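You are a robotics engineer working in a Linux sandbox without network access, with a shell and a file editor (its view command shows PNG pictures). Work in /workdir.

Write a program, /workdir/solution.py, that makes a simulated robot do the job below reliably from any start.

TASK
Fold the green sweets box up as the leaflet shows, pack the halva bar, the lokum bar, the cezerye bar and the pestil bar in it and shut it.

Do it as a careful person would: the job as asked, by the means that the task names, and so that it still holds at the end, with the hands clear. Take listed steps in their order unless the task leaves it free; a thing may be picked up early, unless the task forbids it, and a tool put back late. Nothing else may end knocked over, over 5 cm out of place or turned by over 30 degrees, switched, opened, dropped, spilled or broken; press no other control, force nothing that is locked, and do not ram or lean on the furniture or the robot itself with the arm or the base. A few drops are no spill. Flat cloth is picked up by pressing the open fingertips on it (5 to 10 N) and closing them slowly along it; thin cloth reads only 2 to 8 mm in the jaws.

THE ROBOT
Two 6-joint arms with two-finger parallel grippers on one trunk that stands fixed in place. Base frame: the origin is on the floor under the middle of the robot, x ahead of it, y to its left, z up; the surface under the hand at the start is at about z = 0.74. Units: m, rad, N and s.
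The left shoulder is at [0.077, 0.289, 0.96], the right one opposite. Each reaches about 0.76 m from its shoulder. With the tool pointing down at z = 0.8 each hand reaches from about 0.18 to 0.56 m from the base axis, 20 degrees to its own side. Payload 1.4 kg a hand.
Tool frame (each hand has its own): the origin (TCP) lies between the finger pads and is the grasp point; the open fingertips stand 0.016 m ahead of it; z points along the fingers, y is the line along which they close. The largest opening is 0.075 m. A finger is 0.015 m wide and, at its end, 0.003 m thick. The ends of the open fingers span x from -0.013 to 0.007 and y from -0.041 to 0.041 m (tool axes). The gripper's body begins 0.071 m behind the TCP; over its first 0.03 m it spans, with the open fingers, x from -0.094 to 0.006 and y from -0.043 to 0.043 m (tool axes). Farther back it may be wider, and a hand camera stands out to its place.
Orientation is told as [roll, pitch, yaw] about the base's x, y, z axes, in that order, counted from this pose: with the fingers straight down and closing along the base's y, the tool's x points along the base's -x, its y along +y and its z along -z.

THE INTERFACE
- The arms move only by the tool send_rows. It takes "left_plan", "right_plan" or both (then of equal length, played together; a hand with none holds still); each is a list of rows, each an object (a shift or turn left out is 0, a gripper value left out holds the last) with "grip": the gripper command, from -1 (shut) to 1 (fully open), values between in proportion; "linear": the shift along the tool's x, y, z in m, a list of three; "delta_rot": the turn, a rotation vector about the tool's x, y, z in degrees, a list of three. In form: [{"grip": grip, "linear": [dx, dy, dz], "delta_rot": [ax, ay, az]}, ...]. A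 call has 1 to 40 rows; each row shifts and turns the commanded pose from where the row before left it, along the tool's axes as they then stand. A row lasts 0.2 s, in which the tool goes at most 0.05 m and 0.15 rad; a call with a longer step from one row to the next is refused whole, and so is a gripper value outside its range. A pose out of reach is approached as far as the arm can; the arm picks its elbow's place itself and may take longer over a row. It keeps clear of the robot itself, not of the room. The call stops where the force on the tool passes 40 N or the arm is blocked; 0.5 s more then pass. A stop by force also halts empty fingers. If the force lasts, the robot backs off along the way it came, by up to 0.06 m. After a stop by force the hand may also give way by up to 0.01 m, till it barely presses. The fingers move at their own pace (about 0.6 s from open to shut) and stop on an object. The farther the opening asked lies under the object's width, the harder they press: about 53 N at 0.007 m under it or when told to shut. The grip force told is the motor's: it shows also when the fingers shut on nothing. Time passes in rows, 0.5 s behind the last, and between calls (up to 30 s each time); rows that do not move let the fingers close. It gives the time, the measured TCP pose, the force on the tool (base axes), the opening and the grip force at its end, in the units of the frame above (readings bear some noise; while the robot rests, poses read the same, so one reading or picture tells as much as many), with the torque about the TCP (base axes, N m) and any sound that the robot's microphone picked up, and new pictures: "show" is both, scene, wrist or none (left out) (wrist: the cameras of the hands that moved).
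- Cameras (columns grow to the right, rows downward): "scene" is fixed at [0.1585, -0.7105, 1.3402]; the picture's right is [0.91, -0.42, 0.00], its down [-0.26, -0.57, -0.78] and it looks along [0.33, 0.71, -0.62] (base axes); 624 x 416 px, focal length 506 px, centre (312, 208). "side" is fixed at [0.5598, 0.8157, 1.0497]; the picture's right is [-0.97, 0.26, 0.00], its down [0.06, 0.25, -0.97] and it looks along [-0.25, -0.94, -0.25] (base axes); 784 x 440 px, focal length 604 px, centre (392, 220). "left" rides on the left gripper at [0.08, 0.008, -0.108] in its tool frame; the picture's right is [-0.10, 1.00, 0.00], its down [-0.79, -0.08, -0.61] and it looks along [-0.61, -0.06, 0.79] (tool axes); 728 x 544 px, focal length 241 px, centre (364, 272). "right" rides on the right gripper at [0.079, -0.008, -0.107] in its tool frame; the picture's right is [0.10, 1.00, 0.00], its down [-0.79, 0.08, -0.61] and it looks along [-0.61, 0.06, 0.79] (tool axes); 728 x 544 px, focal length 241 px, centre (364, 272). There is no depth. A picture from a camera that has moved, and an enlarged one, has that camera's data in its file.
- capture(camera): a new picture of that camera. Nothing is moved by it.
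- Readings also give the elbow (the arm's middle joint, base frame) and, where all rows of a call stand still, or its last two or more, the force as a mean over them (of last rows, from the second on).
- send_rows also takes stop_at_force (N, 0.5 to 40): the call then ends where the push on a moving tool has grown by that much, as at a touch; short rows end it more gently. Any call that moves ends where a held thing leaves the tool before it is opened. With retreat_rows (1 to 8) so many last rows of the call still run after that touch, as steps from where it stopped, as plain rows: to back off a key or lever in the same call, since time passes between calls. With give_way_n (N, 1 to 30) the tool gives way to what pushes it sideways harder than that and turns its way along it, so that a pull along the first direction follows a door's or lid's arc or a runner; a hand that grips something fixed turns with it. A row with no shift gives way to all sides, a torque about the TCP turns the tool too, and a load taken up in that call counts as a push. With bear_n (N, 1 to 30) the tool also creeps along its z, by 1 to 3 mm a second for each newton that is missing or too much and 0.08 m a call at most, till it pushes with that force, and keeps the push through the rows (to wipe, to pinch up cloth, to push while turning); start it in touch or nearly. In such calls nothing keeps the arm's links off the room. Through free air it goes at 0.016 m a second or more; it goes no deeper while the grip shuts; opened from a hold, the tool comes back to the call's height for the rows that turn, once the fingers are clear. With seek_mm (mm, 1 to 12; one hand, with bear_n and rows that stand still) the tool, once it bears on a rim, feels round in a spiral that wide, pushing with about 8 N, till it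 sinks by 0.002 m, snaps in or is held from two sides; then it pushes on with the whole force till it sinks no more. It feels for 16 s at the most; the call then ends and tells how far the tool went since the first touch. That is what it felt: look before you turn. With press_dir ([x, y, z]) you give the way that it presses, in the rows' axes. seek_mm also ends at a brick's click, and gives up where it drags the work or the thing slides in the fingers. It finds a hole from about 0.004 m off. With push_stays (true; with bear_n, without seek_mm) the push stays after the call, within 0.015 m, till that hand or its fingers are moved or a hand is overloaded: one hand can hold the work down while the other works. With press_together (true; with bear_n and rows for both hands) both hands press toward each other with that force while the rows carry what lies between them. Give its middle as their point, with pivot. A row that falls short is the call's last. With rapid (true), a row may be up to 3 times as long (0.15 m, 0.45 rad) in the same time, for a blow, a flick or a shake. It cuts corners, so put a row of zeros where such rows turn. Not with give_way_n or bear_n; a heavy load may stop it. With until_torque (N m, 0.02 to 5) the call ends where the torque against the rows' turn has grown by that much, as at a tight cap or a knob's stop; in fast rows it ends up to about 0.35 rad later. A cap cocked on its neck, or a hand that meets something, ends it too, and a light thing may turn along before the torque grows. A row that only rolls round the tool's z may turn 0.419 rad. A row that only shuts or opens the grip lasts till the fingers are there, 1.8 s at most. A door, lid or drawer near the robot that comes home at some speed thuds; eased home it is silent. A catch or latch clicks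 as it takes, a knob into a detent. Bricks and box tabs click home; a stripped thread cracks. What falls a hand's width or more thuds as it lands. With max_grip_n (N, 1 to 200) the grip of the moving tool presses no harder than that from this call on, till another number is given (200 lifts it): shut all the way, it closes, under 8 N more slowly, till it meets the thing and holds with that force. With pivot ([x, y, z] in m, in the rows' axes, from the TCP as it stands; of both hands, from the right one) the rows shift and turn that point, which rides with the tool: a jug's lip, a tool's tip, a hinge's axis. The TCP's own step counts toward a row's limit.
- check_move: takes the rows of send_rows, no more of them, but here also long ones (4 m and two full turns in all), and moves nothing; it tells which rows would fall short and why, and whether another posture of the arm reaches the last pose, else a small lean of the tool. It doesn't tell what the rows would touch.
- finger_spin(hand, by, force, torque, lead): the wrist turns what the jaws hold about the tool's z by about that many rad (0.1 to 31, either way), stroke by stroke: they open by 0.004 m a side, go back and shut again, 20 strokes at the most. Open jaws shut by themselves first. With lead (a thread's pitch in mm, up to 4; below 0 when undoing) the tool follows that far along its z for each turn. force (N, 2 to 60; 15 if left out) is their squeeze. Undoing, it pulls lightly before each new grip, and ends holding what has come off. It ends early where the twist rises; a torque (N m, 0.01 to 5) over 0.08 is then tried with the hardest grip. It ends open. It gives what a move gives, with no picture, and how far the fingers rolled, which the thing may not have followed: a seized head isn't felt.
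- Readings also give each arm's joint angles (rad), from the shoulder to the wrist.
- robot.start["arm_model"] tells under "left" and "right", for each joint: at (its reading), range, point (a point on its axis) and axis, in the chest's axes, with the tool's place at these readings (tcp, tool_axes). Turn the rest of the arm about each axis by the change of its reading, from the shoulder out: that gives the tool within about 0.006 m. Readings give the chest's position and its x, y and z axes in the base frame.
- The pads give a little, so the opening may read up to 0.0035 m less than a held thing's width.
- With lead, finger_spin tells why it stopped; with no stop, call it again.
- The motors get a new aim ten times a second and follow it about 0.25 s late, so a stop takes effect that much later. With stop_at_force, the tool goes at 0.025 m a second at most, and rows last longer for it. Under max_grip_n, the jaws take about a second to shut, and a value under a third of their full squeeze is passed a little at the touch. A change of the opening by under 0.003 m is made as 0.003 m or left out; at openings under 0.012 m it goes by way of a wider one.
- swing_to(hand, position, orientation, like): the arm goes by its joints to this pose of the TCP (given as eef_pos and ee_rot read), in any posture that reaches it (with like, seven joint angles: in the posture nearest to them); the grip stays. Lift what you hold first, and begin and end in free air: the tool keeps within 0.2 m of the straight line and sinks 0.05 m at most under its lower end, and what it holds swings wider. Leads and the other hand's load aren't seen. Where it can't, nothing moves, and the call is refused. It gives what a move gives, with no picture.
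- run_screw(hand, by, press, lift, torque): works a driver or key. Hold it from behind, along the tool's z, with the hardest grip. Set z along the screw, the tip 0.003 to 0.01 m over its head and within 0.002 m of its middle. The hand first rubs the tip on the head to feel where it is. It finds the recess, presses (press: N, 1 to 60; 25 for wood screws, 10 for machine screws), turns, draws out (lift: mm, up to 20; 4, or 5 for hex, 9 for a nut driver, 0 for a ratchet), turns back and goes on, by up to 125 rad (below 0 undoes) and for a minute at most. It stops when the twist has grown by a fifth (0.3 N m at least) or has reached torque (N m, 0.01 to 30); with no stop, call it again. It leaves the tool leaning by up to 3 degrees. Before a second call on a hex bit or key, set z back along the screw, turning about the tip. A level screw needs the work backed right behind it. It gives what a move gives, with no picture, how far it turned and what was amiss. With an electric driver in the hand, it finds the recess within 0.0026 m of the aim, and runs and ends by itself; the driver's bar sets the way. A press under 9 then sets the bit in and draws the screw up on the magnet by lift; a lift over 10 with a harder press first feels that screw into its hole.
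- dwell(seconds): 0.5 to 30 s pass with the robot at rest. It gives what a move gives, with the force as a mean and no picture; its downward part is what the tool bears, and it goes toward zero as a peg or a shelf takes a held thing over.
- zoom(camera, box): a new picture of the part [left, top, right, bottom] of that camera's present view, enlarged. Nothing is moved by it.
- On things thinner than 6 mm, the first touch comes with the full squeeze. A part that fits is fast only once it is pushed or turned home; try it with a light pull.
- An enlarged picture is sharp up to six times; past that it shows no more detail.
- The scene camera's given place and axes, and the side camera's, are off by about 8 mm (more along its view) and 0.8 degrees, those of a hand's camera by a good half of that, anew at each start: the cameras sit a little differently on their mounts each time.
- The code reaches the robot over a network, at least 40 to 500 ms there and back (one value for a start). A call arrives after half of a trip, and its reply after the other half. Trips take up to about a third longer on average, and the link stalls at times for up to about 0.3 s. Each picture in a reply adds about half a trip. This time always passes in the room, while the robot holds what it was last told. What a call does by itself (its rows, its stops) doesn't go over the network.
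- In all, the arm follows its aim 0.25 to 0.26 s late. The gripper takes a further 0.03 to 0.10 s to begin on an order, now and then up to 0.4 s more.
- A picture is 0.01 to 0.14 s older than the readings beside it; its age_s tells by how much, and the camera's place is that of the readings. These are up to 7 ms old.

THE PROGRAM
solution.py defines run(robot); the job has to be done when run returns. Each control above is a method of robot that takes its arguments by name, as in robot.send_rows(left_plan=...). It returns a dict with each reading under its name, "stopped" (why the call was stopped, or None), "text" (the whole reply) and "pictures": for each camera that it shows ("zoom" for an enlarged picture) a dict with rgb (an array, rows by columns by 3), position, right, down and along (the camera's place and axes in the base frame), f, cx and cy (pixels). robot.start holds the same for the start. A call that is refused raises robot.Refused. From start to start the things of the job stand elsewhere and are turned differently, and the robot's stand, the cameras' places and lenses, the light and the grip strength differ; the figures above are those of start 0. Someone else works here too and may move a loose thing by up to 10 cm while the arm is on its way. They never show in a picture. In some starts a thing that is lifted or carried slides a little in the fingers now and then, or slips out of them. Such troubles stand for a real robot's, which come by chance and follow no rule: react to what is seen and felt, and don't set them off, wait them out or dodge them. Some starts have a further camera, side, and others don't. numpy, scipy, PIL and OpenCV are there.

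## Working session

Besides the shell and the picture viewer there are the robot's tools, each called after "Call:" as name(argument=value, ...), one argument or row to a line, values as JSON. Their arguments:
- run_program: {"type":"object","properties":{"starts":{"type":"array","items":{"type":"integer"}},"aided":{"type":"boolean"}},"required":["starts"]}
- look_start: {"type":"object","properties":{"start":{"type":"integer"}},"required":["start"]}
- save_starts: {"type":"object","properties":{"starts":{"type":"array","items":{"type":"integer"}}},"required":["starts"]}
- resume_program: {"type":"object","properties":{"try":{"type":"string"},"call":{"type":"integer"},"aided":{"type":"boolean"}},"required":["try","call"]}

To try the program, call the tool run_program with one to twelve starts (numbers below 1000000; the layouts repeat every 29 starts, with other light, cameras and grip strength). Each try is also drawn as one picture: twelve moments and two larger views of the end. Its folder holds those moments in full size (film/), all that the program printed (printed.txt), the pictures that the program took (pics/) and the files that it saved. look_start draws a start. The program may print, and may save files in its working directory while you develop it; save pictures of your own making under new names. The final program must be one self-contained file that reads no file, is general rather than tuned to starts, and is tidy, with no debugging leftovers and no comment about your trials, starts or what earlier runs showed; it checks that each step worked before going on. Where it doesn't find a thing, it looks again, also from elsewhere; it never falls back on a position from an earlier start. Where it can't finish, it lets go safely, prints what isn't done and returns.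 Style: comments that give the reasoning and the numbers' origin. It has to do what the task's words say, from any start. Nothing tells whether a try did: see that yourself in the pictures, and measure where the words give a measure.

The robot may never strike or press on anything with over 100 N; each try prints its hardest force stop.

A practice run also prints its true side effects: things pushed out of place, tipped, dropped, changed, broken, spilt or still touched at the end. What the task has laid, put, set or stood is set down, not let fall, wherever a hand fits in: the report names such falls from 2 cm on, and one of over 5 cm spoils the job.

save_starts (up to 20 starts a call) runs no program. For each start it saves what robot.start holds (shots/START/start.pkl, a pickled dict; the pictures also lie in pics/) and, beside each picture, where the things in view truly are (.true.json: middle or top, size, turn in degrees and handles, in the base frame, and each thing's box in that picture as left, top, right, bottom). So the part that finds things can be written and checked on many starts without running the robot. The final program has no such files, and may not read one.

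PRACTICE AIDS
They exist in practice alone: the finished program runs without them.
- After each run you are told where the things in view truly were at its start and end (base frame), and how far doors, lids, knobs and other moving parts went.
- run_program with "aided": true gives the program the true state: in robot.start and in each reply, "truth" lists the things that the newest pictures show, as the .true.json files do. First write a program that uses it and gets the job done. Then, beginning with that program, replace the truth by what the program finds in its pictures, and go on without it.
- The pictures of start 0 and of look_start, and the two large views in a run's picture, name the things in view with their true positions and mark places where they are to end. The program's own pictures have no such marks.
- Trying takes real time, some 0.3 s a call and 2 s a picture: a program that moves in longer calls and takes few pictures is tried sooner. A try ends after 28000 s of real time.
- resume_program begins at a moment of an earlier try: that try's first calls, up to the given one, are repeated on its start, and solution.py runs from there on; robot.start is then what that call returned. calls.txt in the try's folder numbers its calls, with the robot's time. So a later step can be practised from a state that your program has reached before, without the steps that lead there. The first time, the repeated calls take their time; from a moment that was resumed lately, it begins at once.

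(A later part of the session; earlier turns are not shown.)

```bash
cd /workdir && cat dev/plan.py dev/eye.py dev/dbg.py dev/x.py dev/full.py dev/st.py dev/tr.py dev/sl.sh
```

```text
# ---------------------------------------------------------------- choosing poses and ways
class Trouble(Exception):
    """A step that can't be done as planned."""

def other(h):
    return HANDS[h == 'left']

def panel_blocks(box):
    """A thin block for each panel that stands off the table."""
    out = {}
    for name, R, t in zip(NAMES, *box.frames()):
        ring = PANELS[name]['outline']
        lo, hi = ring.min(0), ring.max(0)
        if (ring @ R[2, :2] + t[2]).max() > box.pos[2] + 0.003:
            out[name] = t + R[:, :2] @ (lo + hi) / 2, R, np.r_[(hi - lo) / 2, CARD / 2]
    return out

def shape_of(W, h, keys=None):
    """The balls of an arm at these keys, or as it stands: true centres, commanded centres and radii."""
    hand, true, told = W.hands[h], [], []
    for s in keys or [hand.key()]:
        p, R = map(np.array, zip((s.p, s.R), hand.told(s.p, s.R, s.push) if keys else hand.chain.fk(hand.cmd)))
        c, r = arm_balls(p, R, hand.chain.ik(p, R)[2], s.opening, hand.load)
        true.append(c[0]), told.append(c[1])
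    return np.array(true), np.array(told), r
NOBODY = [], [], None

def eased(x):
    return np.minimum(x, 1 + 0.1 * (np.minimum(x, 4) - 1))

DEPTH = np.r_[TIP[2] - hand_balls(0)[:, 2], [1] * (len(NO_LOAD) + ARM_BALLS)]     # of each ball behind the fingertips
MARGIN = np.clip(0.003 + 0.1 * DEPTH, 0, 0.012)                  # grows from the tips, whose place is known best
SOME = (DEPTH > 0.06) | (np.arange(len(DEPTH)) % 3 == 0)

def clearance(c, r, blocks, touching=(), table=True):
    """For each pose, the least gap of its balls from the table and the blocks, in margins."""
    depth = DEPTH[:len(r)]
    gap = np.where((depth > 0.02) & table, c[..., 2] - r - TABLE - CARD, 1)
    low, high = c.min((0, 1)) - 0.09, c.max((0, 1)) + 0.09
    for name, b in blocks.items():
        size = np.abs(b[1]) @ b[2]
        if np.all(b[0] + size > low) and np.all(b[0] - size < high):
            gap = np.minimum(gap, np.where(depth > 0.045 if name in touching else True, block_gap(c, r, b), 1))
    return eased((gap / MARGIN[:len(r)]).min(1))

def ease(W, h, p, R, opening, box=None, mate=None, touching=(), floor=-1.0, push=0.0):
    """How well each pose suits: 1 and more is roomy, under 0 it is out of reach or meets something.
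    The fingers may meet the panels and things named in `touching`; poses under `floor` aren't worked out further."""
    hand = W.hands[h]
    mate = shape_of(W, other(h)) if mate is None else mate
    trunk = {name: b for name, b in TRUNK.items() if name != h}
    score = np.full(len(p), 2.0)
    # The true pose must clear the room; the commanded one, which the robot checks itself, must clear the robot.
    for told in (0, 1):
        k = np.flatnonzero(score > floor)
        pk, Rk = hand.told(p[k], R[k], np.broadcast_to(push, (len(p), 6))[k]) if told else (p[k], R[k])
        _, room, joints = hand.chain.ik(pk, Rk)
        score[k] = np.minimum(score[k], eased((room + 0.02) / 0.05 if told else (room - 0.03) / 0.2))
        m = score[k] > floor
        if not m.any():
            break
        k, (c, r) = k[m], arm_balls(pk[m], Rk[m], joints[m], opening, hand.load)
        if told:
            score[k] = np.minimum(score[k], clearance(c, r + 0.004, trunk, table=False))
        else:
            score[k] = np.minimum(score[k], clearance(c, r, {**trunk, **W.things, **panel_blocks(box or W.box)}, touching))
        for one in mate[told]:
            m = score[k] > floor
            if m.any():
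                gap = ball_gap(c[m][:, SOME], r[SOME], one[None, SOME], mate[2][SOME])
                score[k[m]] = np.minimum(score[k[m]], eased((gap - 0.005 * told) / 0.012))
    return score

JOINT_REACH = np.array([1, 1, 1, 0.7, 0.6, 0.35])   # how far a joint's turn moves the hand, roughly
def dense(qs, step=0.025):
    out = [qs[0][None]]
    for a, b in zip(qs, qs[1:]):
        n = int(np.max(np.abs(b - a) * JOINT_REACH) / step) + 1
        out.append(a + (b - a) * np.arange(1, n + 1)[:, None] / n)
    return np.concatenate(out)

def find_way(W, h, goal, opening, mate=None):
    """Joint waypoints from where the hand is to a pose, or None: the shortest clear way over a lazily checked roadmap."""
    hand = W.hands[h]
    chain, start = hand.chain, hand.true(hand.aim)
    ends = np.array([chain.ik(*start)[0], chain.ik(*goal)[0]])
    def worth(qs):
        return ease(W, h, *chain.fk(qs), opening, mate=mate)
    at_ends = worth(ends)
    def clear(qs):
        # Near its two ends the way need not be better than they are.
        away = np.abs((qs[:, None] - ends) * JOINT_REACH).max(2)
        return worth(qs) >= np.minimum(0.9, (at_ends - 0.25 + 6 * away).min(1))
    if at_ends[1] < -0.5:
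        return None
    if clear(dense(ends)).all():
        return ends
    nodes = [ends]
    for p, R in (start, goal):
        back = RNG.uniform(0.01, 0.14, (50, 1)) * (RNG.uniform(0, 1, (50, 1)) * (UP + R[:, 2]) - R[:, 2] + RNG.normal(0, 0.25, (50, 3)))
        nodes.append(chain.ik(p + back, np.tile(R, (50, 1, 1)))[0])
    u = RNG.uniform(0, 1, (200, 1))
    nodes.append(u * ends[0] + (1 - u) * ends[1] + RNG.normal(0, 1, (200, 6)) * [0.35, 0.3, 0.3, 0.25, 0.25, 0.4] + [-0.15, -0.2, 0, 0, 0, 0])
    nodes = np.concatenate(nodes)
    nodes = np.r_[ends, nodes[2:][clear(nodes[2:]) & np.all((nodes[2:] > chain.lo) & (nodes[2:] < chain.hi), 1)]]
    # Long hops are dear, as they are less likely to be clear.
    length = np.linalg.norm((nodes[:, None] - nodes) * JOINT_REACH, axis=2) ** 1.3 + 0.05
    checked = set()
    for _ in range(150):
        dist, before = dijkstra(length, indices=0, return_predecessors=True)
        if np.isinf(dist[1]):
            break
        way = [1]
        while way[-1]:
            way.append(before[way[-1]])
        for a, b in zip(way, way[1:]):
            if (a, b) not in checked:
                if not clear(dense(nodes[[a, b]])).all():
                    length[a, b] = length[b, a] = 0
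                    break
                checked.add((a, b))
        else:
            return nodes[way[::-1]]
    return None

def follow_way(W, h, way, opening):
    hand = W.hands[h]
    qs = dense(way, 0.08)[1:]
    before = hand.q.copy()
    if abs(opening - hand.opening) > 0.002 and hand.load is NO_LOAD:
        W.play({}, {h: opening})
    if not W.play({h: hand.follow(list(zip(*hand.chain.fk(qs))), np.zeros((len(qs), 6)))}, rest=3):
        raise Trouble('the way was blocked')
    if np.linalg.norm(hand.tip() - hand.key(hand.aim).p - hand.key(hand.aim).R @ TIP) > 0.018:
        # So far off in free air, the robot's commanded pose isn't the one kept here.
        note('RESYNC', h, mm(hand.tip() - hand.key(hand.aim).p - hand.key(hand.aim).R @ TIP))
        hand.cmd = hand.command(hand.q, hand.sense, 0)
    else:
        hand.learn(before)

def travel(W, h, goal, opening):
    """Go to a pose through free air; the other hand makes room if it must."""
    let_go(W, h)
    way = find_way(W, h, goal, opening)
    if way is None:
        park(W, other(h), shape_of(W, h, [Key(*goal, opening)]))
        way = find_way(W, h, goal, opening)
    if way is None:
        raise Trouble('no clear way')
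    follow_way(W, h, way, opening)

def move(W, h, keys, step=0.008, chunk=3, **options):
    """Straight lines through the keys. Where the hand has no load it goes a few rows at a time, making up for its lag."""
    hand = W.hands[h]
    a, rows = hand.key(hand.aim), []
    for b in keys:
        if b.box and W.hands[other(h)].holds:
            b = b.following(W.box)
        part = between((a.p, a.R), (b.p, b.R), step=step, least=int(abs(b.ask - a.ask) / 0.02) + 1)
        for j, pose in enumerate(part):
            u = (j + 1) / len(part)
            rows.append((pose, a.push + u * (b.push - a.push), a.ask + u * (b.ask - a.ask) if b.ask and a.ask else b.ask))
        a = b
    while rows:
        free = not np.any(rows[0][1])
        n = next((i for i, row in enumerate(rows) if np.any(row[1]) == free or free and i == chunk), len(rows))
        (poses, pushes, widths), rows, before = zip(*rows[:n]), rows[n:], hand.q
        learns = free and not np.any(hand.push)
        if not W.play({h: hand.follow(poses, pushes)}, {h: widths}, rest=1, **options):
            return False
        if learns:
            hand.learn(before)
    return True

def drive(W, h, keys, most=9.0, keep=False, snaps=False, **options):
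    """Go through keys that push a panel, adding as much force as it takes to keep up with them. A finger that runs
    ahead has slipped off, unless the panel `snaps`: then it goes on from where it has got to."""
    hand, behind = W.hands[h], 0.0
    extra = hand.push[:3] * keep
    def lag(key):
        return (key.following(W.box) if W.hands[other(h)].holds else key).p + key.R @ TIP - hand.tip()
    for key in keys:
        if behind < -0.008 and lag(key) @ key.into < 0 and key is not keys[-1]:
            continue
        for _ in range(5):
            # A panel's edge is as much lower as the finger lags, and the tip must stay under it.
            step = key.plus(extra + 0.01 * UP)
            step.p = key.p - UP * np.clip(behind, 0, 0.008) * key.rise
            hand.aim = hand.q
            if not move(W, h, [step], **options) and not W.slipped:
                return False
            behind = lag(step) @ key.into
            if behind < -0.016 and not snaps:
                return False
            # The force that would make up most of the lag if the panel gave way; more would set the hand swinging.
            J = hand.chain.jac(hand.q)[2][:3]
            extra = (extra + np.linalg.solve(J / STIFF @ J.T + np.eye(3) / 350, lag(step))) * (behind > -0.008)
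            extra -= min(extra @ key.into, 0) * key.into
            hardest = np.linalg.norm(extra) > most
            extra *= most / max(most, np.linalg.norm(extra))
            if behind < 0.0035 or hardest:
                break
    return True

def settle(W, h, key, within=0.0015):
    """Repeat a key until the fingertips are there."""
    for _ in range(3):
        if np.linalg.norm(W.hands[h].tip() - key.p - key.R @ TIP) < within:
            break
        move(W, h, [key])

def let_go(W, h):
    """Take a pressing hand off the card: straight up, or it drags the box along."""
    hand = W.hands[h]
    if hand.holds:
        p, R = hand.true(hand.aim)
        hand.holds = None
        move(W, h, [Key(p + d, R, hand.opening) for d in (0.002 * UP, 0.008 * UP, 0.012 * UP - 0.015 * R[:, 2])])
        W.loosen(0.002, 1)

def leaning(lean, toward, spin):
    """Tool axes with the hand leaning by `lean` toward the bearing `toward`, camera first at bearing `spin` (degrees)."""
    lean, toward, spin = np.broadcast_arrays(*map(np.radians, (lean, toward, spin)))
    axis = np.stack([-np.sin(toward), np.cos(toward), 0 * toward], -1)
    return rv(axis * lean[..., None]) @ rv((spin - np.pi)[..., None] * UP) @ R0

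def grid(*ranges):
    return [g.ravel() for g in np.meshgrid(*ranges, indexing='ij')]

def lowest_corner(R, opening=0.0):
    """The point of the fingertips that meets a level surface first."""
    down = -R[..., 2, :]
    return np.stack([0.0005 + 0.0055 * np.clip(down[..., 0] * 10, -1, 1), (opening / 2 + 0.0023) * np.clip(down[..., 1] * 10, -1, 1), 0 * down[..., 0] + TIP[2]], -1)

def park(W, h, mate=NOBODY):
    """Take a hand out of the way, on its own side and clear of where the other will be (`mate`)."""
    let_go(W, h)
    s, opening = 1 if h == 'left' else -1, W.hands[h].opening
    for x, y, z in ((0.30, 0.30, 0.93), (0.30, 0.40, 0.95), (0.26, 0.48, 0.97), (0.32, 0.24, 1.0)):
        p, R = np.array([x, s * y, z]), leaning(15, 180 + s * (y - 0.36) * 300, 180 + s * (y - 0.36) * 300)
        way = find_way(W, h, (p, R), opening) if ease(W, h, p[None], R[None], opening, mate=mate)[0] > 1 else None
        if way is not None:
            return follow_way(W, h, way, opening)
    raise Trouble('no way back')

# ---------------------------------------------------------------- where each hand's camera sits
def _finger_outline():
    """Points (tool axes, y from the pad) round the end of a finger, as its own camera sees it."""
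    line = np.array([(-18.5, 0, 0.2), (-9.1, 0, 10.2), (-5.3, 0, 15.5), (5.5, 0, 15.7), (6, 2.7, 15.3), (6, 6.9, -9.5), (6, 11, -19.5)]) / 1000
    parts = [(a + u * (b - a), b - a) for a, b, n in zip(line, line[1:], (6, 4, 8, 4, 16, 6)) for u in (np.arange(n) + 0.5) / n]
    return map(np.array, zip(*parts))
OUTLINE, OUTLINE_DIR = _finger_outline()

def pick(image, uv):
    uv = uv.astype(np.float32)
    return cv2.remap(image, uv[..., 0], uv[..., 1], cv2.INTER_LINEAR, borderMode=cv2.BORDER_REPLICATE)

def find_eye(hand, pic):
    """The camera's place on the hand that makes both fingertips match the picture, and the worse tip's match (0 to 1)."""
    v = View(pic)
    v.pos, v.R = hand.mount
    rgb = cv2.GaussianBlur(v.rgb.astype(np.float32), (0, 0), 0.7)
    fingers = []
    for s in (-1, 1):
        P = (OUTLINE + [0, hand.width / 2, 0]) * [1, s, 1]
        t = v.project(P + 0.01 * OUTLINE_DIR * [1, s, 1])[0] - v.project(P)[0]
        inside = np.array([(-0.012, s * (hand.width / 2 + y), -0.025) for y in np.linspace(-0.004, 0.016, 15)])
        colours = pick(rgb, v.project(inside[None])[0])[0]
        d = np.log((rgb + 12) / (np.median(colours[np.argsort(np.ptp(colours, axis=1))[:7]], 0) + 12))
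        # The finger is dark grey: whatever has a colour, or is much brighter, isn't finger.
        other_colour = np.tanh(3 * np.ptp(d, axis=2) + 0.7 * np.maximum(d.mean(2) - 0.2, 0))
        fingers.append((P, s * np.c_[t[:, 1], -t[:, 0]] / np.linalg.norm(t, axis=1, keepdims=True), other_colour))
    shift = np.zeros(3)
    for span, count in ((0.012, 19), (0.002, 9), (0.002, 9), (0.0005, 7)):
        coarse = span > 0.01
        shifts = shift + (np.array(grid(*[np.linspace(-span, span, count)] * 3)).T * [1, 1, 2]) @ v.R.T
        gap = v.f * (0.009 if coarse else 0.003)
        scores = []
        for P, normal, image in fingers:
            uv = v.project(P - shifts[:, None])[0]
            step = pick(image if coarse else rgb, uv + gap * normal) - pick(image if coarse else rgb, uv - gap * normal)
            scores.append((step if coarse else np.sqrt(np.linalg.norm(step, axis=-1))).mean(1))
        k = np.argmax(scores[0] + scores[1])
        shift, match = shifts[k], min(s[k] for s in scores) if coarse else match
    return v.pos + shift, match
TRUE={'front wall':'front','wall top':'top','inner wall':'inner','back wall':'back','lid':'lid','lid flap':'flap','left side':'side-','right side':'side+','left front ear':'fear-','right front ear':'fear+','left back ear':'bear-','right back ear':'bear+','left lid wing':'wing-','right lid wing':'wing+'}
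def true_box(truth,prev=None):
    T={t['name']:t for t in truth}
    b=T['green sweets box']; ang=dict(prev.ang) if prev else {}
    for n,t in T.items():
        if n[17:] in TRUE: ang[TRUE[n[17:]]]=t['now']
    B=Box([*b['centre'][:2],0.7415],Rz(b['yaw']),ang); B.tilt=b.get('tilt'); B.z=b['centre'][2]
    B.known=[TRUE[n[17:]] for n in T if n[17:] in TRUE]
    return B
def draw(box,view,name=None,extra=None,up=1):
    im=cv2.resize(view.rgb[:,:,::-1].copy(),None,fx=up,fy=up,interpolation=cv2.INTER_CUBIC)
    e=visible_edges(view,box.frames())
    off,w=find_edges(view,e,0.002)
    for uv,ww,o,sc in zip(e['uv'],w,off,e['scale']):
        cv2.circle(im,tuple(np.round(((uv+0.5)*up-0.5)*16).astype(int).tolist()),16,(0,255,255) if ww>0 and abs(o)<max(1,0.001*sc) else (0,0,255),-1,cv2.LINE_AA,4)
    for P in (extra if extra is not None else []):
        uv=view.project(P)[0]; cv2.circle(im,tuple(np.round(((uv+0.5)*up-0.5)*16).astype(int).tolist()),32,(255,0,255),-1,cv2.LINE_AA,4)
    if name: cv2.imwrite(name,im)
    return im
def loadpic(f):
    import json
    p=json.load(open(f[:-4]+'.json')); p['rgb']=cv2.imread(f)[:,:,::-1].copy(); return p
LOG=open('log.txt','w')
def note(*a):
    print(*a,file=LOG,flush=True)
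def mm(v,k=1): return np.round(np.asarray(v)*1000,k).tolist()
np.set_printoptions(suppress=True,linewidth=200)
class Counted:
    """dev: counts calls, keeps the truth of the last pictures"""
    def __init__(s,r,n=0): s.r,s.n,s.start,s.Refused,s.replies=r,n,r.start,r.Refused,[]
    def __getattr__(s,k):
        def f(**kw):
            s.n+=1; r=getattr(s.r,k)(**kw)
            s.latest=r
            if k=='capture': s.replies=s.replies[-5:]+[(s.n,kw['camera'],r)]
            return r
        return f
def freeze(W):
    d={k:v for k,v in W.__dict__.items() if k not in('robot','hands','fixed','box','last','play')}; d['rng']=RNG.bit_generator.state
    d['box']=(W.box.pos,W.box.R,W.box.ang); d['fixed']={c:(v.pos,v.R,v.f,v.c,v.size) for c,v in W.fixed.items()}
    d['hands']={h:{**H.__dict__,'chain':H.chain.__dict__} for h,H in W.hands.items()}
    return copy.deepcopy(d)
def thaw(d,robot=None):
    d=copy.deepcopy(d)
    def mk(cls,dd):
        o=cls.__new__(cls); o.__dict__.update(dd); return o
    W=mk(World,d); W.robot=robot; W.last=getattr(robot,'start',None); W.box=Box(*d['box'])
    W.fixed={c:mk(View,dict(pos=v[0],R=v[1],f=v[2],c=v[3],size=v[4],_feat=None)) for c,v in d['fixed'].items()}
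    W.hands={h:mk(Hand,{**H,'chain':mk(Chain,H['chain'])}) for h,H in d['hands'].items()}
    W.cameras=[*HANDS,*W.fixed]; W.__dict__.update({**dict(free=set(),clicks=0,packed={},tries=Counter(),whim=0.0,slipped=False),**W.__dict__})
    return W
def save(W,tag):
    pickle.dump((freeze(W),W.robot.n),open(f'state_{W.robot.n:04d}.pkl','wb')); note('STEP',tag,'call',W.robot.n,'t',round(W.last['t']),'real',round(time.time()-T0),'cpu',round(time.process_time()))
T0=time.time()
def begun(W,name):
    if W.robot: save(W,f'{name} #{W.tries[name]}')
def peek(W):
    if not W.robot: return
    T=known_truth([W.robot.capture(camera=c) for c in W.fixed])
    if T is not None: note('  PEEK',W.robot.n,' '.join(f'{k} {T.ang[k]:.0f}' for k in HINGES if k in T.known and k[1:4]!='ear'),T.tilt)
TR=open('trace.pkl','wb')
_took=World.took
def took(W,r):
    _took(W,r); T=known_truth([r])
    pickle.dump(dict(n=W.robot.n,t=r['t'],box=(W.box.pos,W.box.R),true=None if T is None else (T.pos,T.R,{k:T.ang[k] for k in T.known},T.tilt),
        hands={h:dict(pose=H.true(),aim=H.true(H.aim),push=H.push,width=H.width,force=H.force) for h,H in W.hands.items()}),TR); TR.flush()
    return r
World.took=took
def load(robot,path):
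    d,n=pickle.load(open(path,'rb'))
    if 'rng' in d: RNG.bit_generator.state=d['rng']
    return thaw(d,Counted(robot,n))
def known_truth(replies):
    T=None; kn=set()
    for r in replies:
        if 'truth' in r:
            try: T=true_box(r['truth'],T); kn|=set(T.known)
            except KeyError: pass
    if T is not None: T.known=kn
    return T
_look=look
def look(W,cameras,tries=({},)):
    pickle.dump((freeze(W),list(cameras),list(tries)),open(f'look_{W.robot.n+1:04d}.pkl','wb'))
    return _look(W,cameras,tries)
def looked(W,views,best):
    rs=W.robot.replies[-len(views):]; T=known_truth([r[2] for r in rs]); b=W.box
    head='look',rs[0][0],''.join(v.camera[0] for v in views),f'{best.good.sum()}/{best.seen.sum()}'
    if T is None: note(*head,mm(b.pos,0),round(b.yaw),' '.join(f'{k} {v:.0f}' for k,v in b.ang.items() if abs(v)>1.5 and len(views)>1))
    else:
        note(*head,'off',mm(b.pos-T.pos,0),round((b.yaw-T.yaw+180)%360-180),' '.join(f'{k} {b.ang[k]:.0f}/{T.ang[k]:.0f}' for k in HINGES if k in T.known and abs(b.ang[k]-T.ang[k])>3))
        pickle.dump((T.pos,T.R,{k:T.ang[k] for k in T.known}),open(f'true_{rs[0][0]:04d}.pkl','wb'))
NS=[0]; TRACE=[0]; BRIEF=[0]
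def trace(W,h,keys,every=1,**options):
    H=W.hands[h]
    for n in range(0,len(keys),every):
        ok=_move(W,h,keys[n:n+every],**options); G=W.last[h+'_grip_force']
        r=W.robot.zoom(camera=h,box=[164,120,564,420]); cv2.imwrite(f's_{NS[0]:03d}.png',r['pictures']['zoom']['rgb'][:,:,::-1]); NS[0]+=1
        T=known_truth([r]); p,R=H.true(); pa,Ra=H.true(H.aim)
        tips=[np.round(W.box.local(p+R@(TIP+[0,s*H.width/2,0])),1).tolist() for s in(-1,1)]
        if NS[0]%TRACE[0]==0: note(' s',NS[0]-1,h[0],*np.round(tips).tolist()[:1+(H.width>0.002)],f'w{H.width*1000:.0f}','lag',np.round((pa+Ra@TIP-p-R@TIP)@W.box.R*1000).tolist(),'P',np.round(H.push[:3]@W.box.R).tolist(),
             '' if T is None else ' '.join(f'{k} {T.ang[k]:.0f}' for k in HINGES if k in T.known and abs(T.ang[k]-W.box.ang[k])>2)+f' {mm((T.pos-W.box.pos)[:2]@W.box.R[:2,:2],0)} {T.tilt}')
        if not ok and not W.slipped: break
    return ok
_move=move
def move(W,h,keys,**options):
    return trace(W,h,keys,**options) if TRACE[0] else _move(W,h,keys,**options)
def run(robot):
    try: run2(robot)
    except Exception:
        import traceback; note(''.join(l for l in traceback.format_exc().splitlines(True) if '^^' not in l)[-700:])
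MOST_TRIES=4
def run2(robot):
    W=World(Counted(robot))
    try:
        survey(W); work(W); note('DONE')
    except Trouble as e: note('GIVE UP',e)
    clear_hands(W); save(W,'end'); peek(W); print(dict(W.tries))
import sys,re
# one line per step: name, READY, events, estimate changes and errors
for d in sys.argv[1].split(','):
    L=open(f'/workdir/runs/{d}/log.txt').read().split('STEP ')[1:]; prev={}; out=[]
    for b in L:
        ls=b.split('\n'); name=ls[0].split(' call ')[0]; call=ls[0].split(' call ')[1].split()[0]; o=[]; now=None; err=''
        for l in ls[1:]:
            w=l.split()
            if not w: continue
            if w[0]=='READY': o.append(w[1][0]+w[3])
            elif w[0]=='SLIDE': o.append('S')
            elif w[0] in('BAIL','STOP','SHORT','RESYNC'): o.append(w[0]+(w[1] if w[0]=='BAIL' else ''))
            elif w[0] in('TROUBLE','CLICKS','GIVE','PACK','near','grip','laid','PEEK','tucked','MISS','TUCK','DONE','Traceback','out','bar') or 'Error' in w[0]: o.append('<'+re.sub(r'\.0\b|(?<=,) ','',' '.join(w))[:90]+'>')
            elif w[0]=='SEARCH' and w[1]=='moved': o.append('MOVED')
            elif w[0]=='now': t=l.split(']')[1].split(); now=dict(zip(t[1::2],map(int,t[2::2])))
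            elif w[0]=='look' and len(w[2])>1: err=' '.join(f'{a} {b}/{c}' for a,b,c in re.findall(r'([a-z+-]+) (-?\d+)/(-?\d+)',l.split(']')[-1]) if abs(int(b)-int(c))>5)
        ch=''
        if now is not None:
            ch=' '.join(f'{k} {now.get(k,0)}' for k in sorted(set(now)|set(prev)) if abs(now.get(k,0)-prev.get(k,0))>3 or k==name.split()[0]); prev=now
        o=[x for i,x in enumerate(o) if i==0 or x!=o[i-1]]
        out.append(f'{call} {name}: {" ".join(o)} > {ch}'+(f' !{err}' if err else ''))
    pat=sys.argv[2] if len(sys.argv)>2 else '.'
    print('==',d); print('\n'.join(l for l in out if re.search(pat,l.split(':')[0])))
import sys,pickle,numpy as np
# tr.py dir first last hand creases [every]
d,a,b,h,names=sys.argv[1:6]; every=int(sys.argv[6]) if len(sys.argv)>6 else 1; f=open(f'/workdir/runs/{d}/trace.pkl','rb'); R=[]
while True:
    try: R.append(pickle.load(f))
    except EOFError: break
R=[r for r in R if int(a)<=r['n']<=int(b)]; h={'l':'left','r':'right'}[h]; T0=next((r['true'] for r in R if r['true']),None); TIP=np.array([0,0,0.016])
def s(v): return ','.join(str(int(round(x))) for x in v)
for i,r in enumerate(R[::every]):
    H=r['hands'][h]; p,Q=H['pose']; pa,Qa=H['aim']; bp,bR=r['box']; T=r['true']; tip=p+Q@TIP
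    mv=(T[0]-T0[0]) if T else np.zeros(3)
    print(r['n'],'tip',s((tip-bp-mv)@bR*1000),'lag',s((pa+Qa@TIP-tip)@bR*1000),'P',s(H['push'][:3]@bR),f"w{H['width']*1000:.0f}" if H['width']>0.002 else '',
      ('| '+' '.join(f'{T[2][k]:.0f}' if k in T[2] else '?' for k in names.split(','))+' mv '+s((mv@bR*1000)[:2])+(f' tilt{T[3]}' if T[3] else '')) if T else '', 'z '+s(Q[:,2]@bR*10)+' x '+s(Q[:,0]@bR*10) if i%12==0 else '')
#!/bin/bash
# compact log: sl.sh dir from-pattern lines
awk -v p="$2" 'index($0,p){f=1} f' /workdir/runs/$1/log.txt | sed -E 's/ t [0-9]+ real [0-9]+ cpu [0-9]+//; s/\.0([],])/\1/g; s/, /,/g' | grep -v "^look [0-9]* [lr] .*\] -\?[0-9] $" | head -${3:-40} | cut -c1-${4:-170}
```

```bash
cd /workdir && cat dev/see.py
```

```text
# ---------------------------------------------------------------- finding things
def placed(points, poses):
    """Points (in a thing's axes, z from the table) at each of its poses x, y, yaw."""
    c, s = np.cos(np.radians(poses[:, 2:])), np.sin(np.radians(poses[:, 2:]))
    x, y, z = points.T
    return np.stack([poses[:, :1] + c * x - s * y, poses[:, 1:2] + s * x + c * y, TABLE + z + 0 * c], -1)

def search(score, middle, half, count):
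    """The pose with the best score within a range, by sampling ever closer round the best few."""
    poses = middle + RNG.uniform(-1, 1, (count, 3)) * half
    spread = np.array(half) / count ** (1 / 3) * 2
    for keep in (30, 12, 6, 3, 2, 1):
        best = poses[np.argsort(-np.concatenate([score(poses[i:i + 2000]) for i in range(0, len(poses), 2000)]))[:keep]]
        poses = np.r_[best, np.repeat(best, 600 // keep, 0) + RNG.normal(0, 1, (600, 3)) * spread]
        spread = spread * 0.5
    return best[0], score(best)[0]

def sampled(view, image, P):
    """An image's values at points, and 0 where they are out of the picture."""
    uv = view.project(P)[0].astype(np.float32)
    return cv2.remap(image, uv[..., 0], uv[..., 1], cv2.INTER_LINEAR, borderValue=0)

def unhidden(view):
    """1 where the picture shows no arm."""
    mask = np.ones(view.rgb.shape[:2], np.float32)
    centres, radii = view.balls
    uv, depth = view.project(centres)
    for c, d, r, far in zip(uv, depth, radii, np.linalg.norm(centres - view.pos, axis=1)):
        if d > r and far > r + 0.03:
            cv2.circle(mask, np.round(c).astype(int).tolist(), int(view.f * r * np.sqrt(far / d) / d) + 2, 0, -1)
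    return mask

def find_box(box, views, half):
    """The box, folded as it is, moved within a range to where its silhouette lies nearest to that of the green in the pictures."""
    Rs, ts = frames = box.frames()
    rim = (ts[E_PANEL] + apply(Rs[E_PANEL], E_POINT + 0.002 * E_OUT))[::3]
    seen = []
    for v in views:
        green, shown = v.feat[..., 0] > 0.08, unhidden(v)
        far = sum(cv2.distanceTransform((~(m & (shown > 0))).astype(np.uint8), cv2.DIST_L2, 3) for m in (green, ~green))
        image = shown * (0.7 - np.minimum(far * np.linalg.norm(v.pos - box.pos) / v.f, 0.05) / 0.05)
        seen.append((v, image.astype(np.float32), (rim[first_hit(frames, v.pos, rim - v.pos)[1] < 0] - [*box.pos[:2], TABLE]) @ box.R))
    def score(poses):
        return np.mean([sampled(v, image, placed(points, poses)).mean(1) for v, image, points in seen], 0)
    x, y, yaw = search(score, np.r_[box.pos[:2], box.yaw], half, 8000)[0]
    return Box([x, y, box.pos[2]], Rz(yaw), box.ang)

# Log red over green, log blue over green and log brightness, each less that of the table's wood, which takes out a camera's colour cast.
COLOURS = {'wood': (0, 0, -0.15), 'green': (-0.65, 0.2, -0.6), 'grey': (-0.17, 0.3, -0.9), 'halva': (-0.18, 0.25, 0.3),
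           'lokum': (0.18, 0.41, -0.05), 'cezerye': (0.3, -0.3, -0.15), 'pestil': (0.06, 0.64, -0.75)}
BARS = ('halva', 'lokum', 'cezerye', 'pestil')
BAR = np.array([0.0425, 0.016, 0.0095])     # half sizes

def colours(view):
    """For each colour, how much each pixel belongs to it (0 where an arm is in the way)."""
    r, g, b = np.log(cv2.GaussianBlur(view.rgb.astype(np.float32), (0, 0), 0.7) + 6).transpose(2, 0, 1)
    hue = np.dstack([r - g, b - g, g])
    wood = hue[(np.abs(hue[..., 0] - 0.27) < 0.17) & (np.abs(hue[..., 1] + 0.5) < 0.27)]
    hue -= np.median(wood, 0) if len(wood) > 2000 else np.float32([0.21, -0.36, 4.9])
    far = np.array([np.square((hue - np.float32(c)) * np.float32([1, 1, 0.25])).sum(2) for c in COLOURS.values()])
    near = np.exp((far.min(0) - far) / 0.015)
    return dict(zip(COLOURS, near / near.sum(0) * unhidden(view)))

def ring(a, b):
    """Points round a rectangle with these half sizes."""
    return np.array([(u * a, s * b) for s in (-1, 1) for u in np.linspace(-0.9, 0.9, 7)] + [(s * a, u * b) for s in (-1, 1) for u in (-0.7, -0.25, 0.25, 0.7)])

def level(points, z):
    return np.c_[points, np.full(len(points), z)]

def find_bar(name, views, middle=(0.42, 0.0), half=(0.36, 0.66), taken=()):
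    """A bar's block and how well it matches (0 to 1): its colour just inside its outline, and table or card just outside."""
    images = []
    for v in views:
        c = v.colours = v.colours or colours(v)
        # Print and glare are as white as the halva's wrapper.
        own = c[name] + 0.5 * c['halva'] * (name != 'halva')
        images.append((own - c['wood'] - 0.5 * c['green'] - 0.3 * c['grey'], c['wood'] + c['green'] - own, c[name], sum(c.values())))
    inside, outside = ring(*BAR[:2] - 0.002), ring(*BAR[:2] + 0.003)
    points = np.concatenate([level(p, z) for p in (inside, outside) for z in (0.001, 2 * BAR[2])])
    def score(poses):
        P, total, shown = placed(points, poses), 0, 0
        for v, (own, ground, _, seen) in zip(views, images):
            a, b = np.split(P, 2, 1)
            # A point beside the bar is hidden by it at one of the two heights at most.
            match = sampled(v, own, a).mean(1) + np.maximum(*np.split(sampled(v, ground, b), 2, 1)).mean(1)
            part = sampled(v, seen, P).mean(1)
            weight = part / np.linalg.norm(a[:, 0] - v.pos, axis=1) ** 2
            total, shown = total + weight * match / 2, shown + weight * part
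        return total / (shown + 1.5) - sum(np.linalg.norm(poses[:, :2] - other[:2], axis=1) < 0.025 for other in taken)
    cells = np.stack(np.meshgrid(*[np.arange(m - h, m + h, 0.005) for m, h in zip(middle, half)], [TABLE + BAR[2]], indexing='ij'), -1)[:, :, 0]
    plan = sum(sampled(v, image[2], cells) for v, image in zip(views, images)) / (0.5 + sum(sampled(v, image[3], cells) for v, image in zip(views, images)))
    spots = cv2.GaussianBlur(plan, (0, 0), 2) - 2 * cv2.GaussianBlur(plan, (0, 0), 9)
    found = []
    for _ in range(5):
        i, j = np.unravel_index(spots.argmax(), spots.shape)
        spots[max(i - 6, 0):i + 7, max(j - 6, 0):j + 7] = -9
        found.append(search(score, np.r_[cells[i, j, :2], 0], (0.03, 0.03, 90), 1500))
    (x, y, yaw), match = max(found, key=lambda f: f[1])
    return block((x, y, TABLE + BAR[2]), BAR, Rz(yaw)), match

SHEET = np.array([0.21, 0.149, 0.004])      # the leaflet is an A3 sheet that leans back on its stand at 60 degrees
def find_leaflet(views):
    """The leaflet's block and how well it matches: white along its margin, and wood before its foot and beside its lower corners."""
    def on_sheet(points):
        return level(np.array(points), 0) @ Rx(60).T + [0, 0, 0.003]
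    margin = on_sheet([(x, 0.005) for x in np.linspace(-0.2, 0.2, 11)] + [(s * 0.205, y) for s in (-1, 1) for y in np.linspace(0.01, 0.29, 12)])
    beside = np.r_[[(x, -0.008, 0) for x in np.linspace(-0.2, 0.2, 11)], on_sheet([(s * 0.218, y) for s in (-1, 1) for y in np.linspace(0.01, 0.15, 8)])]
    images = []
    for v in views:
        c = v.colours = v.colours or colours(v)
        white = cv2.GaussianBlur(c['halva'] + 0.7 * c['grey'] - c['wood'], (0, 0), 2)
        images.append((white, cv2.GaussianBlur(c['wood'] - 0.5 * c['halva'], (0, 0), 2)))
    def score(poses):
        return np.mean([sampled(v, white, placed(margin, poses)).mean(1) + sampled(v, wood, placed(beside, poses)).mean(1) for v, (white, wood) in zip(views, images)], 0) / 2
    (x, y, yaw), match = search(score, (0.62, 0, -90), (0.25, 0.4, 40), 20000)
    R = Rz(yaw) @ Rx(60)
    return block([x, y, TABLE + 0.003] + SHEET[1] * R[:, 1], SHEET, R), match

def snap(W, cameras):
    return [W.place_view(c, W.robot.capture(camera=c)['pictures'][c]) for c in cameras]

def crease_match(box, views, names, values):
    """How well the panels that ride on a crease match the pictures, for each of the `values` of the named creases."""
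    moving, every = RIDES[NAMES.index(names[0])] > 0, 3 if len(names) > 1 else 1
    Rs, ts = box.frames()
    others, variants = (Rs, ts - 9 * moving[:, None] * UP), [box.with_(dict(zip(names, v))).frames() for v in values]
    k = np.flatnonzero(np.isin(E_PANEL, [NAMES.index(n) for n in names]))[::every]
    Rs, ts = (np.array(a)[:, E_PANEL[k]] for a in zip(*variants))
    inside, total = ts + apply(Rs, E_POINT[k] - 0.005 * E_OUT[k]), np.zeros(len(values))
    for v in views:
        e = visible_edges(v, others, np.flatnonzero(moving[E_PANEL])[::every], variants)
        off, w = find_edges(v, e, 0.004)
        total += np.bincount(e['variant'], w * np.exp(-(off / e['scale'] / 0.003) ** 2) - 0.3, len(values))
        # Where no other panel is behind or before it, the panel itself has to show green.
        ray = inside - v.pos
        alone = first_hit(others, v.pos, ray.reshape(-1, 3))[1].reshape(len(values), -1) < 0
        total += np.sum(alone * np.abs(np.sum(Rs[..., 2] * ray, -1)) / np.linalg.norm(ray, axis=-1) * sampled(v, v.green, inside), 1)
    return total * every

SIDES = (('+', 1), ('-', -1))
EARS = ('fear+', 'fear-', 'bear+', 'bear-')
ROLL = ('front', 'top', 'inner')
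# The angles at which each crease, or pair of them, may be found; a crease comes before those that ride on it.
SCANS = [((n,), np.arange(-60 if n in EARS else 0, 108, 3)[:, None]) for n in ('side+', 'side-', *EARS)]
CURLS = [(a, 0) for a in range(0, 104, 7)] + [(a, a) for a in range(12, 92, 4)] + [(a, a / 3) for a in range(40, 100, 7)]
SCANS += [(ROLL, np.array([(a, *curl) for a in range(0, 92, 5) for curl in CURLS])), (('back', 'lid'), np.transpose(grid(*[range(0, 97, 4)] * 2)))]
SCANS += [((n,), np.arange(0, 108, 3)[:, None]) for n in ('flap', 'wing+', 'wing-')]

def rescan(W, views, best):
    """A fit only finds a crease near its guess, so one whose panels match badly is tried at all angles."""
    for names, values in SCANS if len(views) == len(W.cameras) and best.share > 0.25 else ():
        moving = RIDES[NAMES.index(names[0])] > 0
        if W.free.issuperset(names) and best.good[moving].sum() < 0.7 * best.seen[moving].sum() + 5:
            values = np.r_[[[best.fitted.ang[n] for n in names]], values]
            match = np.concatenate([crease_match(best.fitted, best.views, names, part) for part in np.array_split(values, len(values) // 200 + 1)])
            found = values[match.argmax()]
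            if match.max() > match[0] + 7 and np.abs(np.cumsum(found - values[0])).max() > 5:
                again = W.trial(views, [best.box.with_(dict(zip(names, found)))], WIDE if best.moved else FINE, best.moved)
                note('  SCAN', names, np.round(values[0]), found, round(match.max() - match[0]), round(again.score - best.score))
                best = again if again.score > best.score + 8 else best
    return best

def look(W, cameras, tries=({},)):
    """Update the state from new pictures; `tries` lists crease angles that the box may have. Gives the views."""
    views, guesses = snap(W, cameras), [W.box.with_(t) for t in tries]
    while True:
        first = W.trial(views, guesses)
        best = rescan(W, views, first)
        if best.share < 0.7:
            # The box may have been moved; a fit at another place has to be clearly better.
            places = [find_box(g, views, (0.13, 0.13, 45)) for g in (first.box, guesses[-1])[:len(guesses)]]
            place = max((W.trial(views, [p], WIDE, 0.02) for p in places), key=lambda t: t.score).box
            moved = rescan(W, views, W.trial(views, [Box(place.pos, place.R, g.ang) for g in guesses] + [first.box], WIDE, 0.02))
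            best = moved if moved.score > best.score + 0.08 * best.seen.sum() + 10 else best
            note('  SEARCH', 'moved' if best is moved else 'same', round(best.share, 2), round(moved.share, 2))
        if len(views) == len(W.cameras) or best.share > 0.45 and np.linalg.norm(best.box.pos + best.step[:3] - W.box.pos) < 0.015:
            break
        views += snap(W, [c for c in W.cameras if c not in cameras])
    if best.share < 0.3:
        raise Trouble('the box is not where it was')
    W.accept(best, views)
    looked(W, views, best)
    return views

def taken_by(W, name):
    """The places of the other bars."""
    return [W.things[n][0] for n in BARS if n != name and n in W.things] + [W.box.at(x, 3) for n, x in W.packed.items() if n != name]

def find_bars(W, views, names):
    """The halva comes last, since glare on another bar looks like it."""
    for name in names:
        W.things.pop(name, None)
    for name in sorted(names, key=lambda n: n == 'halva'):
        bar, match = find_bar(name, views, taken=taken_by(W, name))
        note('  bar', name, mm(bar[0][:2], 0), round(float(match), 2))
        if match > 0.42:
            W.things[name] = bar

def overview(W, lean, x=0.3, y=0.3):
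    """Pictures from high over each side of the table, with the fingers pointing forward by `lean` so that they hide less of it."""
    for h, s in sorted(zip(HANDS, (1, -1)), key=lambda o: o[1] * W.hands[o[0]].tip()[1]):
        travel(W, h, (np.array([x + 0.002 * lean, s * y, 0.97]), leaning(lean, 180, 180)), OPEN)

def calibrate(W, matches):
    """Find each camera's place on its hand from the fingertips in its picture; this takes a plain ground behind them."""
    for h, hand in W.hands.items():
        if matches[h] < 0.5:
            eye, match = find_eye(hand, W.robot.zoom(camera=h, box=[250, 200, 480, 372])['pictures']['zoom'])
            note('  eye', h, mm(eye - hand.mount[0]), round(float(match), 2))
            if match > matches[h]:
                hand.eye, matches[h] = (eye, hand.eye[1]), match

def survey(W):
    """Find the flat blank, the leaflet and the bars."""
    matches, W.box = dict.fromkeys(HANDS, 0.3), Box((0.38, 0, TABLE + CARD / 2), np.eye(3))
    calibrate(W, matches)
    for x, y in ((0.3, 0.3), (0.27, 0.2), (0.3, 0.42)):
        overview(W, 0, x, y)
        calibrate(W, matches)
        views = snap(W, W.cameras)
        guesses = [find_box(Box((0.38, 0, TABLE + CARD / 2), Rz(yaw)), views, (0.25, 0.35, 50)) for yaw in (0, 90, 180, 270)]
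        best = W.trial(views, guesses, (0.06, 0.045, 0.03) + WIDE, 0.05)
        note('  blank', round(best.share, 2))
        if best.share < 0.55:
            continue
        W.accept(best, views)
        looked(W, views, best)
        overview(W, 28, x, y)
        views += look(W, HANDS)
        leaflet, match = find_leaflet(views)
        note('  leaflet', mm(leaflet[0][:2], 0), round(float(match), 2))
        find_bars(W, views, BARS)
        if match > 0.3 and len(W.things) >= len(BARS):
            W.things['leaflet'] = leaflet
            # The table reaches at least as far as what lies on it.
            points = [W.box.at(*1000 * p, 0, n) for n in NAMES for p in PANELS[n]['outline']] + [W.things[n][0] for n in BARS]
            points += [leaflet[0] + s * SHEET[0] * leaflet[1][:, 0] for s in (-1, 1)]
            W.table = cv2.convexHull(np.float32(points)[:, :2].copy())
            return
    raise Trouble('the blank, the leaflet or a bar was not found')
```

```bash
cd /workdir && python3 dev/st.py 086_start1,086_start12,086_start28,086_start3 'shut|raise|lift|flap$'
```

```text
== 086_start1
1296 lift #1: l1.02 > back 19 lid 5
1331 raise #1: l0.82 > back 49 lid 18
1366 shut #1: l0.88 <TUCK 1.06 663> <MISS 1.6> <tucked lag [-1,-3,-5] [-1.7 -4. -5.1]> <PEEK 1416 front 89 top 91 inner 88 back 85 lid 78 flap 79 wing+ 92 wing- 89 0> <PEEK 1427 front 89 top 91 inner 88 back 88 lid 88 flap 21 side- 90 wing- 89 0> > back 75 bear+ 82 flap 43 lid 60
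1436 shut #2: l1.1 MOVED <TUCK 0.95 1018> <MISS 0.4> <tucked lag [-3,11,-10] [-4.9 -5.3 -2.5]> <PEEK 1483 front 89 top 91 inner 88 back 90 lid 64 flap 127 side- 90 wing- 89 0> <PEEK 1496 front 89 top 91 inner 88 back 87 lid 88 flap 34 side- 90 wing- 89 0> > back 69 flap 53 wing+ 86
1505 shut #3: l1.08 MOVED > 
1537 shut #4: l1.09 <GIVE UP the step "shut" has failed again and again> > 
== 086_start12
1237 lift #1: S r1.18 l0.94 > back 21 lid 4
1292 raise #1: l0.86 > back 49 lid 17
1327 shut #1: l0.91 <TUCK 1.1 162> <MISS 0.7> <tucked lag [-2,-4,-3] [-0.6 -3.7 -4.5]> <PEEK 1374 front 89 top 92 inner 87 back 86 lid 80 flap 71 wing- 90 0> <PEEK 1387 front 89 top 92 inner 87 back 91 lid 84 flap 42 side- 90 wing- 90 0> > back 84 flap 63 lid 48 !back 84/74 lid 48/60 flap 63/55
1396 shut #2: l1.06 MOVED <TUCK 1.09 60> <MISS 0.9> <tucked lag [0,-5,-5] [-0.1 -3.4 -3.7]> <PEEK 1444 front 89 top 92 inner 87 back 85 lid 78 flap 81 wing+ 88 wing- 88 0> <PEEK 1455 front 89 top 92 inner 87 back 90 lid 85 flap 39 wing+ 88 side- 90 wing- 88 0> > back 78 flap 47 lid 58
1464 shut #3: l1.09 <TUCK 1.08 180> <MISS 1> <tucked lag [0,-1,-7] [ 0.9 -1.7 -5.8]> <PEEK 1506 front 89 top 92 inner 87 back 85 lid 78 flap 76 wing+ 88 side- 90 wing- 88 0> <PEEK 1516 front 89 top 92 inner 87 back 91 lid 86 flap 26 wing+ 88 side- 90 wing- 88 0> > flap 41
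1525 shut #4: l1.09 STOP <GIVE UP the step "shut" has failed again and again> > back 71
== 086_start28
1285 lift #1: S l1.11 r0.49 SHORT > back 11 flap 71 wing- 86
1345 raise #1: l0.81 > back 34 lid 23
1400 shut #1: l0.85 > back 60 flap 57 lid 36
1441 shut #2: l0.9 > back 55 wing- 90
1475 shut #3: l0.91 > 
1510 shut #4: l0.91 <GIVE UP the step "shut" has failed again and again> RESYNC > back 52 lid 38 !lid 38/32
== 086_start3
1079 lift #1: l0.91 > back 22 lid 5 !top 90/78 inner 89/101
1114 raise #1: l0.89 > back 48 lid 17 !top 90/78 inner 89/101
1155 shut #1: l0.93 <TUCK 1.1 162> <MISS 1.6> <tucked lag [-1,-0,-7] [-0.4 -3.6 -4.8]> <PEEK 1203 front 90 top 78 inner 101 back 91 lid 71 flap 91 wing+ 92 wing- 90 0> <PEEK 1215 front 90 top 78 inner 101 back 91 lid 85 flap 38 wing+ 92 wing- 90 0> > back 76 flap 45 lid 60 !top 90/78 inner 89/101
1224 shut #2: l1.08 > back 70 bear+ 57 flap 40 !top 90/78 inner 89/101
1254 shut #3: l1.08 <TUCK 1.09 61> <MISS 1.2> <tucked lag [1,4,3] [ 0. -0. 0.1]> <PEEK 1300 front 90 top 78 inner 101 back 89 lid 84 flap 50 side- 91 wing- 89 0> <PEEK 1313 front 90 top 78 inner 101 back 91 lid 87 flap 19 side- 91 wing- 89 0> MOVED > back 77 bear+ 76 flap 36 !top 90/78 inner 89/101
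1322 shut #4: l1.08 MOVED <TUCK 1.04 273> MOVED <MISS -11> <tucked lag [15,15,3] [-3. -3.2 -4.8]> <PEEK 1374 front 90 top 78 inner 101 back 91 lid 88 flap -7 side- 91 wing- 89 0> <PEEK 1387 front 90 top 78 inner 101 back 87 lid 92 flap -19 side- 91 wing- 89 0> <GIVE UP the step "shut" has failed again and again> > back 71 flap -4 !top 90/78 inner 89/101
```

```bash
cd /workdir && python3 dev/tr.py 086_start1 1395 1428 r back,lid,flap; python3 dev/tr.py 086_start1 1395 1428 l back,lid,flap | cut -d'|' -f1
```

```text
1395 tip 32,-63,90 lag -2,0,-2 P 0,0,0  | 91 62 71 mv 0,0 z 0,8,-6 x -7,-5,-5
1396 tip 32,-59,81 lag -2,2,0 P 0,1,-1  | 88 67 81 mv 0,0 
1397 tip 32,-57,80 lag -2,1,0 P 0,2,-1  | 86 70 83 mv 0,0 
1398 tip 33,-55,79 lag -3,0,0 P 0,3,-1  | 84 72 88 mv 0,1 
1399 tip 35,-54,77 lag -6,-5,-6 P 0,3,0  | 84 73 89 mv 1,4 
1400 tip 35,-54,76 lag -6,-5,-5 P 0,3,0  | 85 74 89 mv 1,4 
1401 tip 35,-55,75 lag -6,-4,-4 P 0,3,0  | 85 76 80 mv 1,4 
1402 tip 35,-55,72 lag -5,-6,-7 P 0,3,0  | 85 78 80 mv 1,4 
1403 tip 35,-55,72 lag -5,-6,-7 P 0,3,0  | 85 78 80 mv 1,4 
1404 tip 34,-53,71 lag -5,-9,-14 P 0,3,0  | 85 78 80 mv 1,4 
1405 tip 33,-55,71 lag -5,-9,-14 P 0,3,0  | 85 78 80 mv 1,6 
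1406 tip 33,-55,71 lag -5,-9,-14 P 0,3,0  | 85 78 80 mv 1,6 
1407 tip 33,-55,71 lag -5,-9,-14 P 0,3,0  | 85 78 80 mv 1,6 z 0,8,-6 x -7,-4,-6
1408 tip 33,-55,71 lag -5,-9,-14 P 0,3,0  | 85 78 80 mv 1,6 
1409 tip 33,-54,71 lag -4,-10,-20 P 0,3,0  | 85 78 79 mv 1,6 
1410 tip 33,-54,71 lag -4,-10,-20 P 0,3,0  | 85 78 79 mv 1,6 
1411 tip 33,-54,71 lag -4,-10,-20 P 0,3,0  | 85 78 79 mv 1,6 
1412 tip 33,-54,71 lag -4,-10,-20 P 0,3,0  | 85 78 79 mv 1,6 
1413 tip 33,-54,71 lag -4,-10,-20 P 0,3,0  | 85 78 79 mv 1,6 
1414 tip 33,-54,71 lag -4,-10,-20 P 0,3,0  | 85 78 79 mv 1,6 
1417 tip 34,-56,70 lag -5,-13,-18 P 0,1,0  | 86 78 79 mv 1,6 
1418 tip 27,-72,56 lag 2,1,1 P 0,0,0  | 91 84 47 mv 1,-7 
1419 tip 28,-91,67 lag 0,1,1 P 0,0,0  | 91 84 46 mv 1,-7 
1420 tip 27,-107,82 lag 1,-1,-1 P 0,0,0  | 91 84 46 mv 1,-7 
1421 tip 27,-107,82 lag 2,-1,-1 P 0,0,0  | 91 84 46 mv 1,-7 z 0,8,-6 x -7,-5,-5
1422 tip 27,-107,82 lag 2,0,-1 P 0,0,0  | 91 85 39 mv 1,-7 
1423 tip 27,-107,82 lag 2,0,-1 P 0,0,0  | 91 85 36 mv 1,-7 
1424 tip 27,-107,81 lag 2,0,-1 P 0,0,0  | 90 86 32 mv 1,-7 
1425 tip 27,-107,81 lag 2,0,0 P 0,0,0  | 89 88 23 mv 1,-7 
1428 tip 27,-108,81 lag 2,0,0 P 0,0,0  | 90 86 33 mv 1,-7 
1395 tip 0,21,76 lag 0,-3,0 P 0,-1,0  
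1396 tip 0,21,74 lag 0,-3,1 P 0,-1,0  
1397 tip 0,22,74 lag 0,-4,1 P 0,-1,0  
1398 tip 0,22,74 lag 0,-6,2 P 0,-1,0  
1399 tip 0,19,74 lag -1,-6,2 P 0,-1,0  
1400 tip 0,18,73 lag -1,-7,-1 P 0,-1,0  
1401 tip 1,16,70 lag -1,-4,2 P 0,-1,0  
1402 tip 0,14,69 lag -1,-1,3 P 0,-1,0  
1403 tip 0,13,69 lag -1,-3,0 P 0,-1,0  
1404 tip 0,13,69 lag -1,-4,0 P 0,-1,0  
1405 tip 0,12,69 lag -1,-4,-3 P 0,-1,0  
1406 tip 0,11,69 lag -1,-3,-3 P 0,-2,-1  
1407 tip 0,11,69 lag -1,-3,-3 P 0,-2,-1  
1408 tip 0,11,69 lag -1,-3,-3 P 0,-3,-2  
1409 tip 0,11,68 lag -1,-3,-3 P 0,-3,-2  
1410 tip 0,11,69 lag -1,-4,-6 P 0,-3,-2  
1411 tip 0,11,68 lag -1,-4,-5 P 0,-3,-3  
1412 tip 0,10,68 lag -1,-3,-5 P 1,-4,-3  
1413 tip 0,10,68 lag -1,-3,-5 P 1,-4,-4  
1414 tip 0,10,68 lag -1,-3,-5 P 1,-4,-5  
1417 tip 0,9,68 lag -1,-3,-5 P 1,-4,-5  
1418 tip 0,5,57 lag -1,14,6 P 1,-4,-5  
1419 tip 0,5,57 lag -1,14,6 P 1,-4,-5  
1420 tip 0,5,57 lag -2,15,6 P 1,-4,-5  
1421 tip 1,3,58 lag -2,15,1 P 1,-4,-5  
1422 tip 0,3,56 lag -1,14,-1 P 1,-3,-5  
1423 tip 0,4,55 lag -2,12,-4 P 1,-1,-5  
1424 tip 0,7,55 lag -1,9,-4 P 1,0,-6  
1425 tip 0,8,53 lag -1,8,-2 P 1,2,-6  
1428 tip 1,4,57 lag -1,4,-3 P 0,0,-1  
```

```bash
cd /workdir && ls runs | sed -n '60,140p' | tr '\n' ' '; for d in runs/07[5-9]* runs/08[0-2]*; do echo "== $d"; grep -h "PEEK\|tucked" $d/log.txt 2>/dev/null | sed 's/front [0-9]* top [0-9]* inner [0-9]*//' | cut -c1-110 | tail -6; done
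```

```text
062_start20 063_start20 064_start20 065_start20 066_start20 067_start20 068_start20 069_start20 070_start20 071_start20 072_start20 073_start20 074_start20 075_start20 076_start20 077_start20 078_start20 079_start20 080_start20 081_start20 082_start20 083_start23 083_start3 083_start33 083_start54 084_start1 084_start12 084_start17 084_start23 084_start28 084_start7 085_start12 085_start23 085_start28 085_start7 086_start1 086_start12 086_start14 086_start17 086_start23 086_start28 086_start3 086_start7 == runs/075_start20
== runs/076_start20
== runs/077_start20
== runs/078_start20
SAVE tucked call 1221 t 1349.8
== runs/079_start20
SAVE tucked call 1367 t 1524.1
== runs/080_start20
SAVE tucked call 1350 t 1456.0
== runs/081_start20
SAVE tucked call 1255 t 1384.5
== runs/082_start20
```

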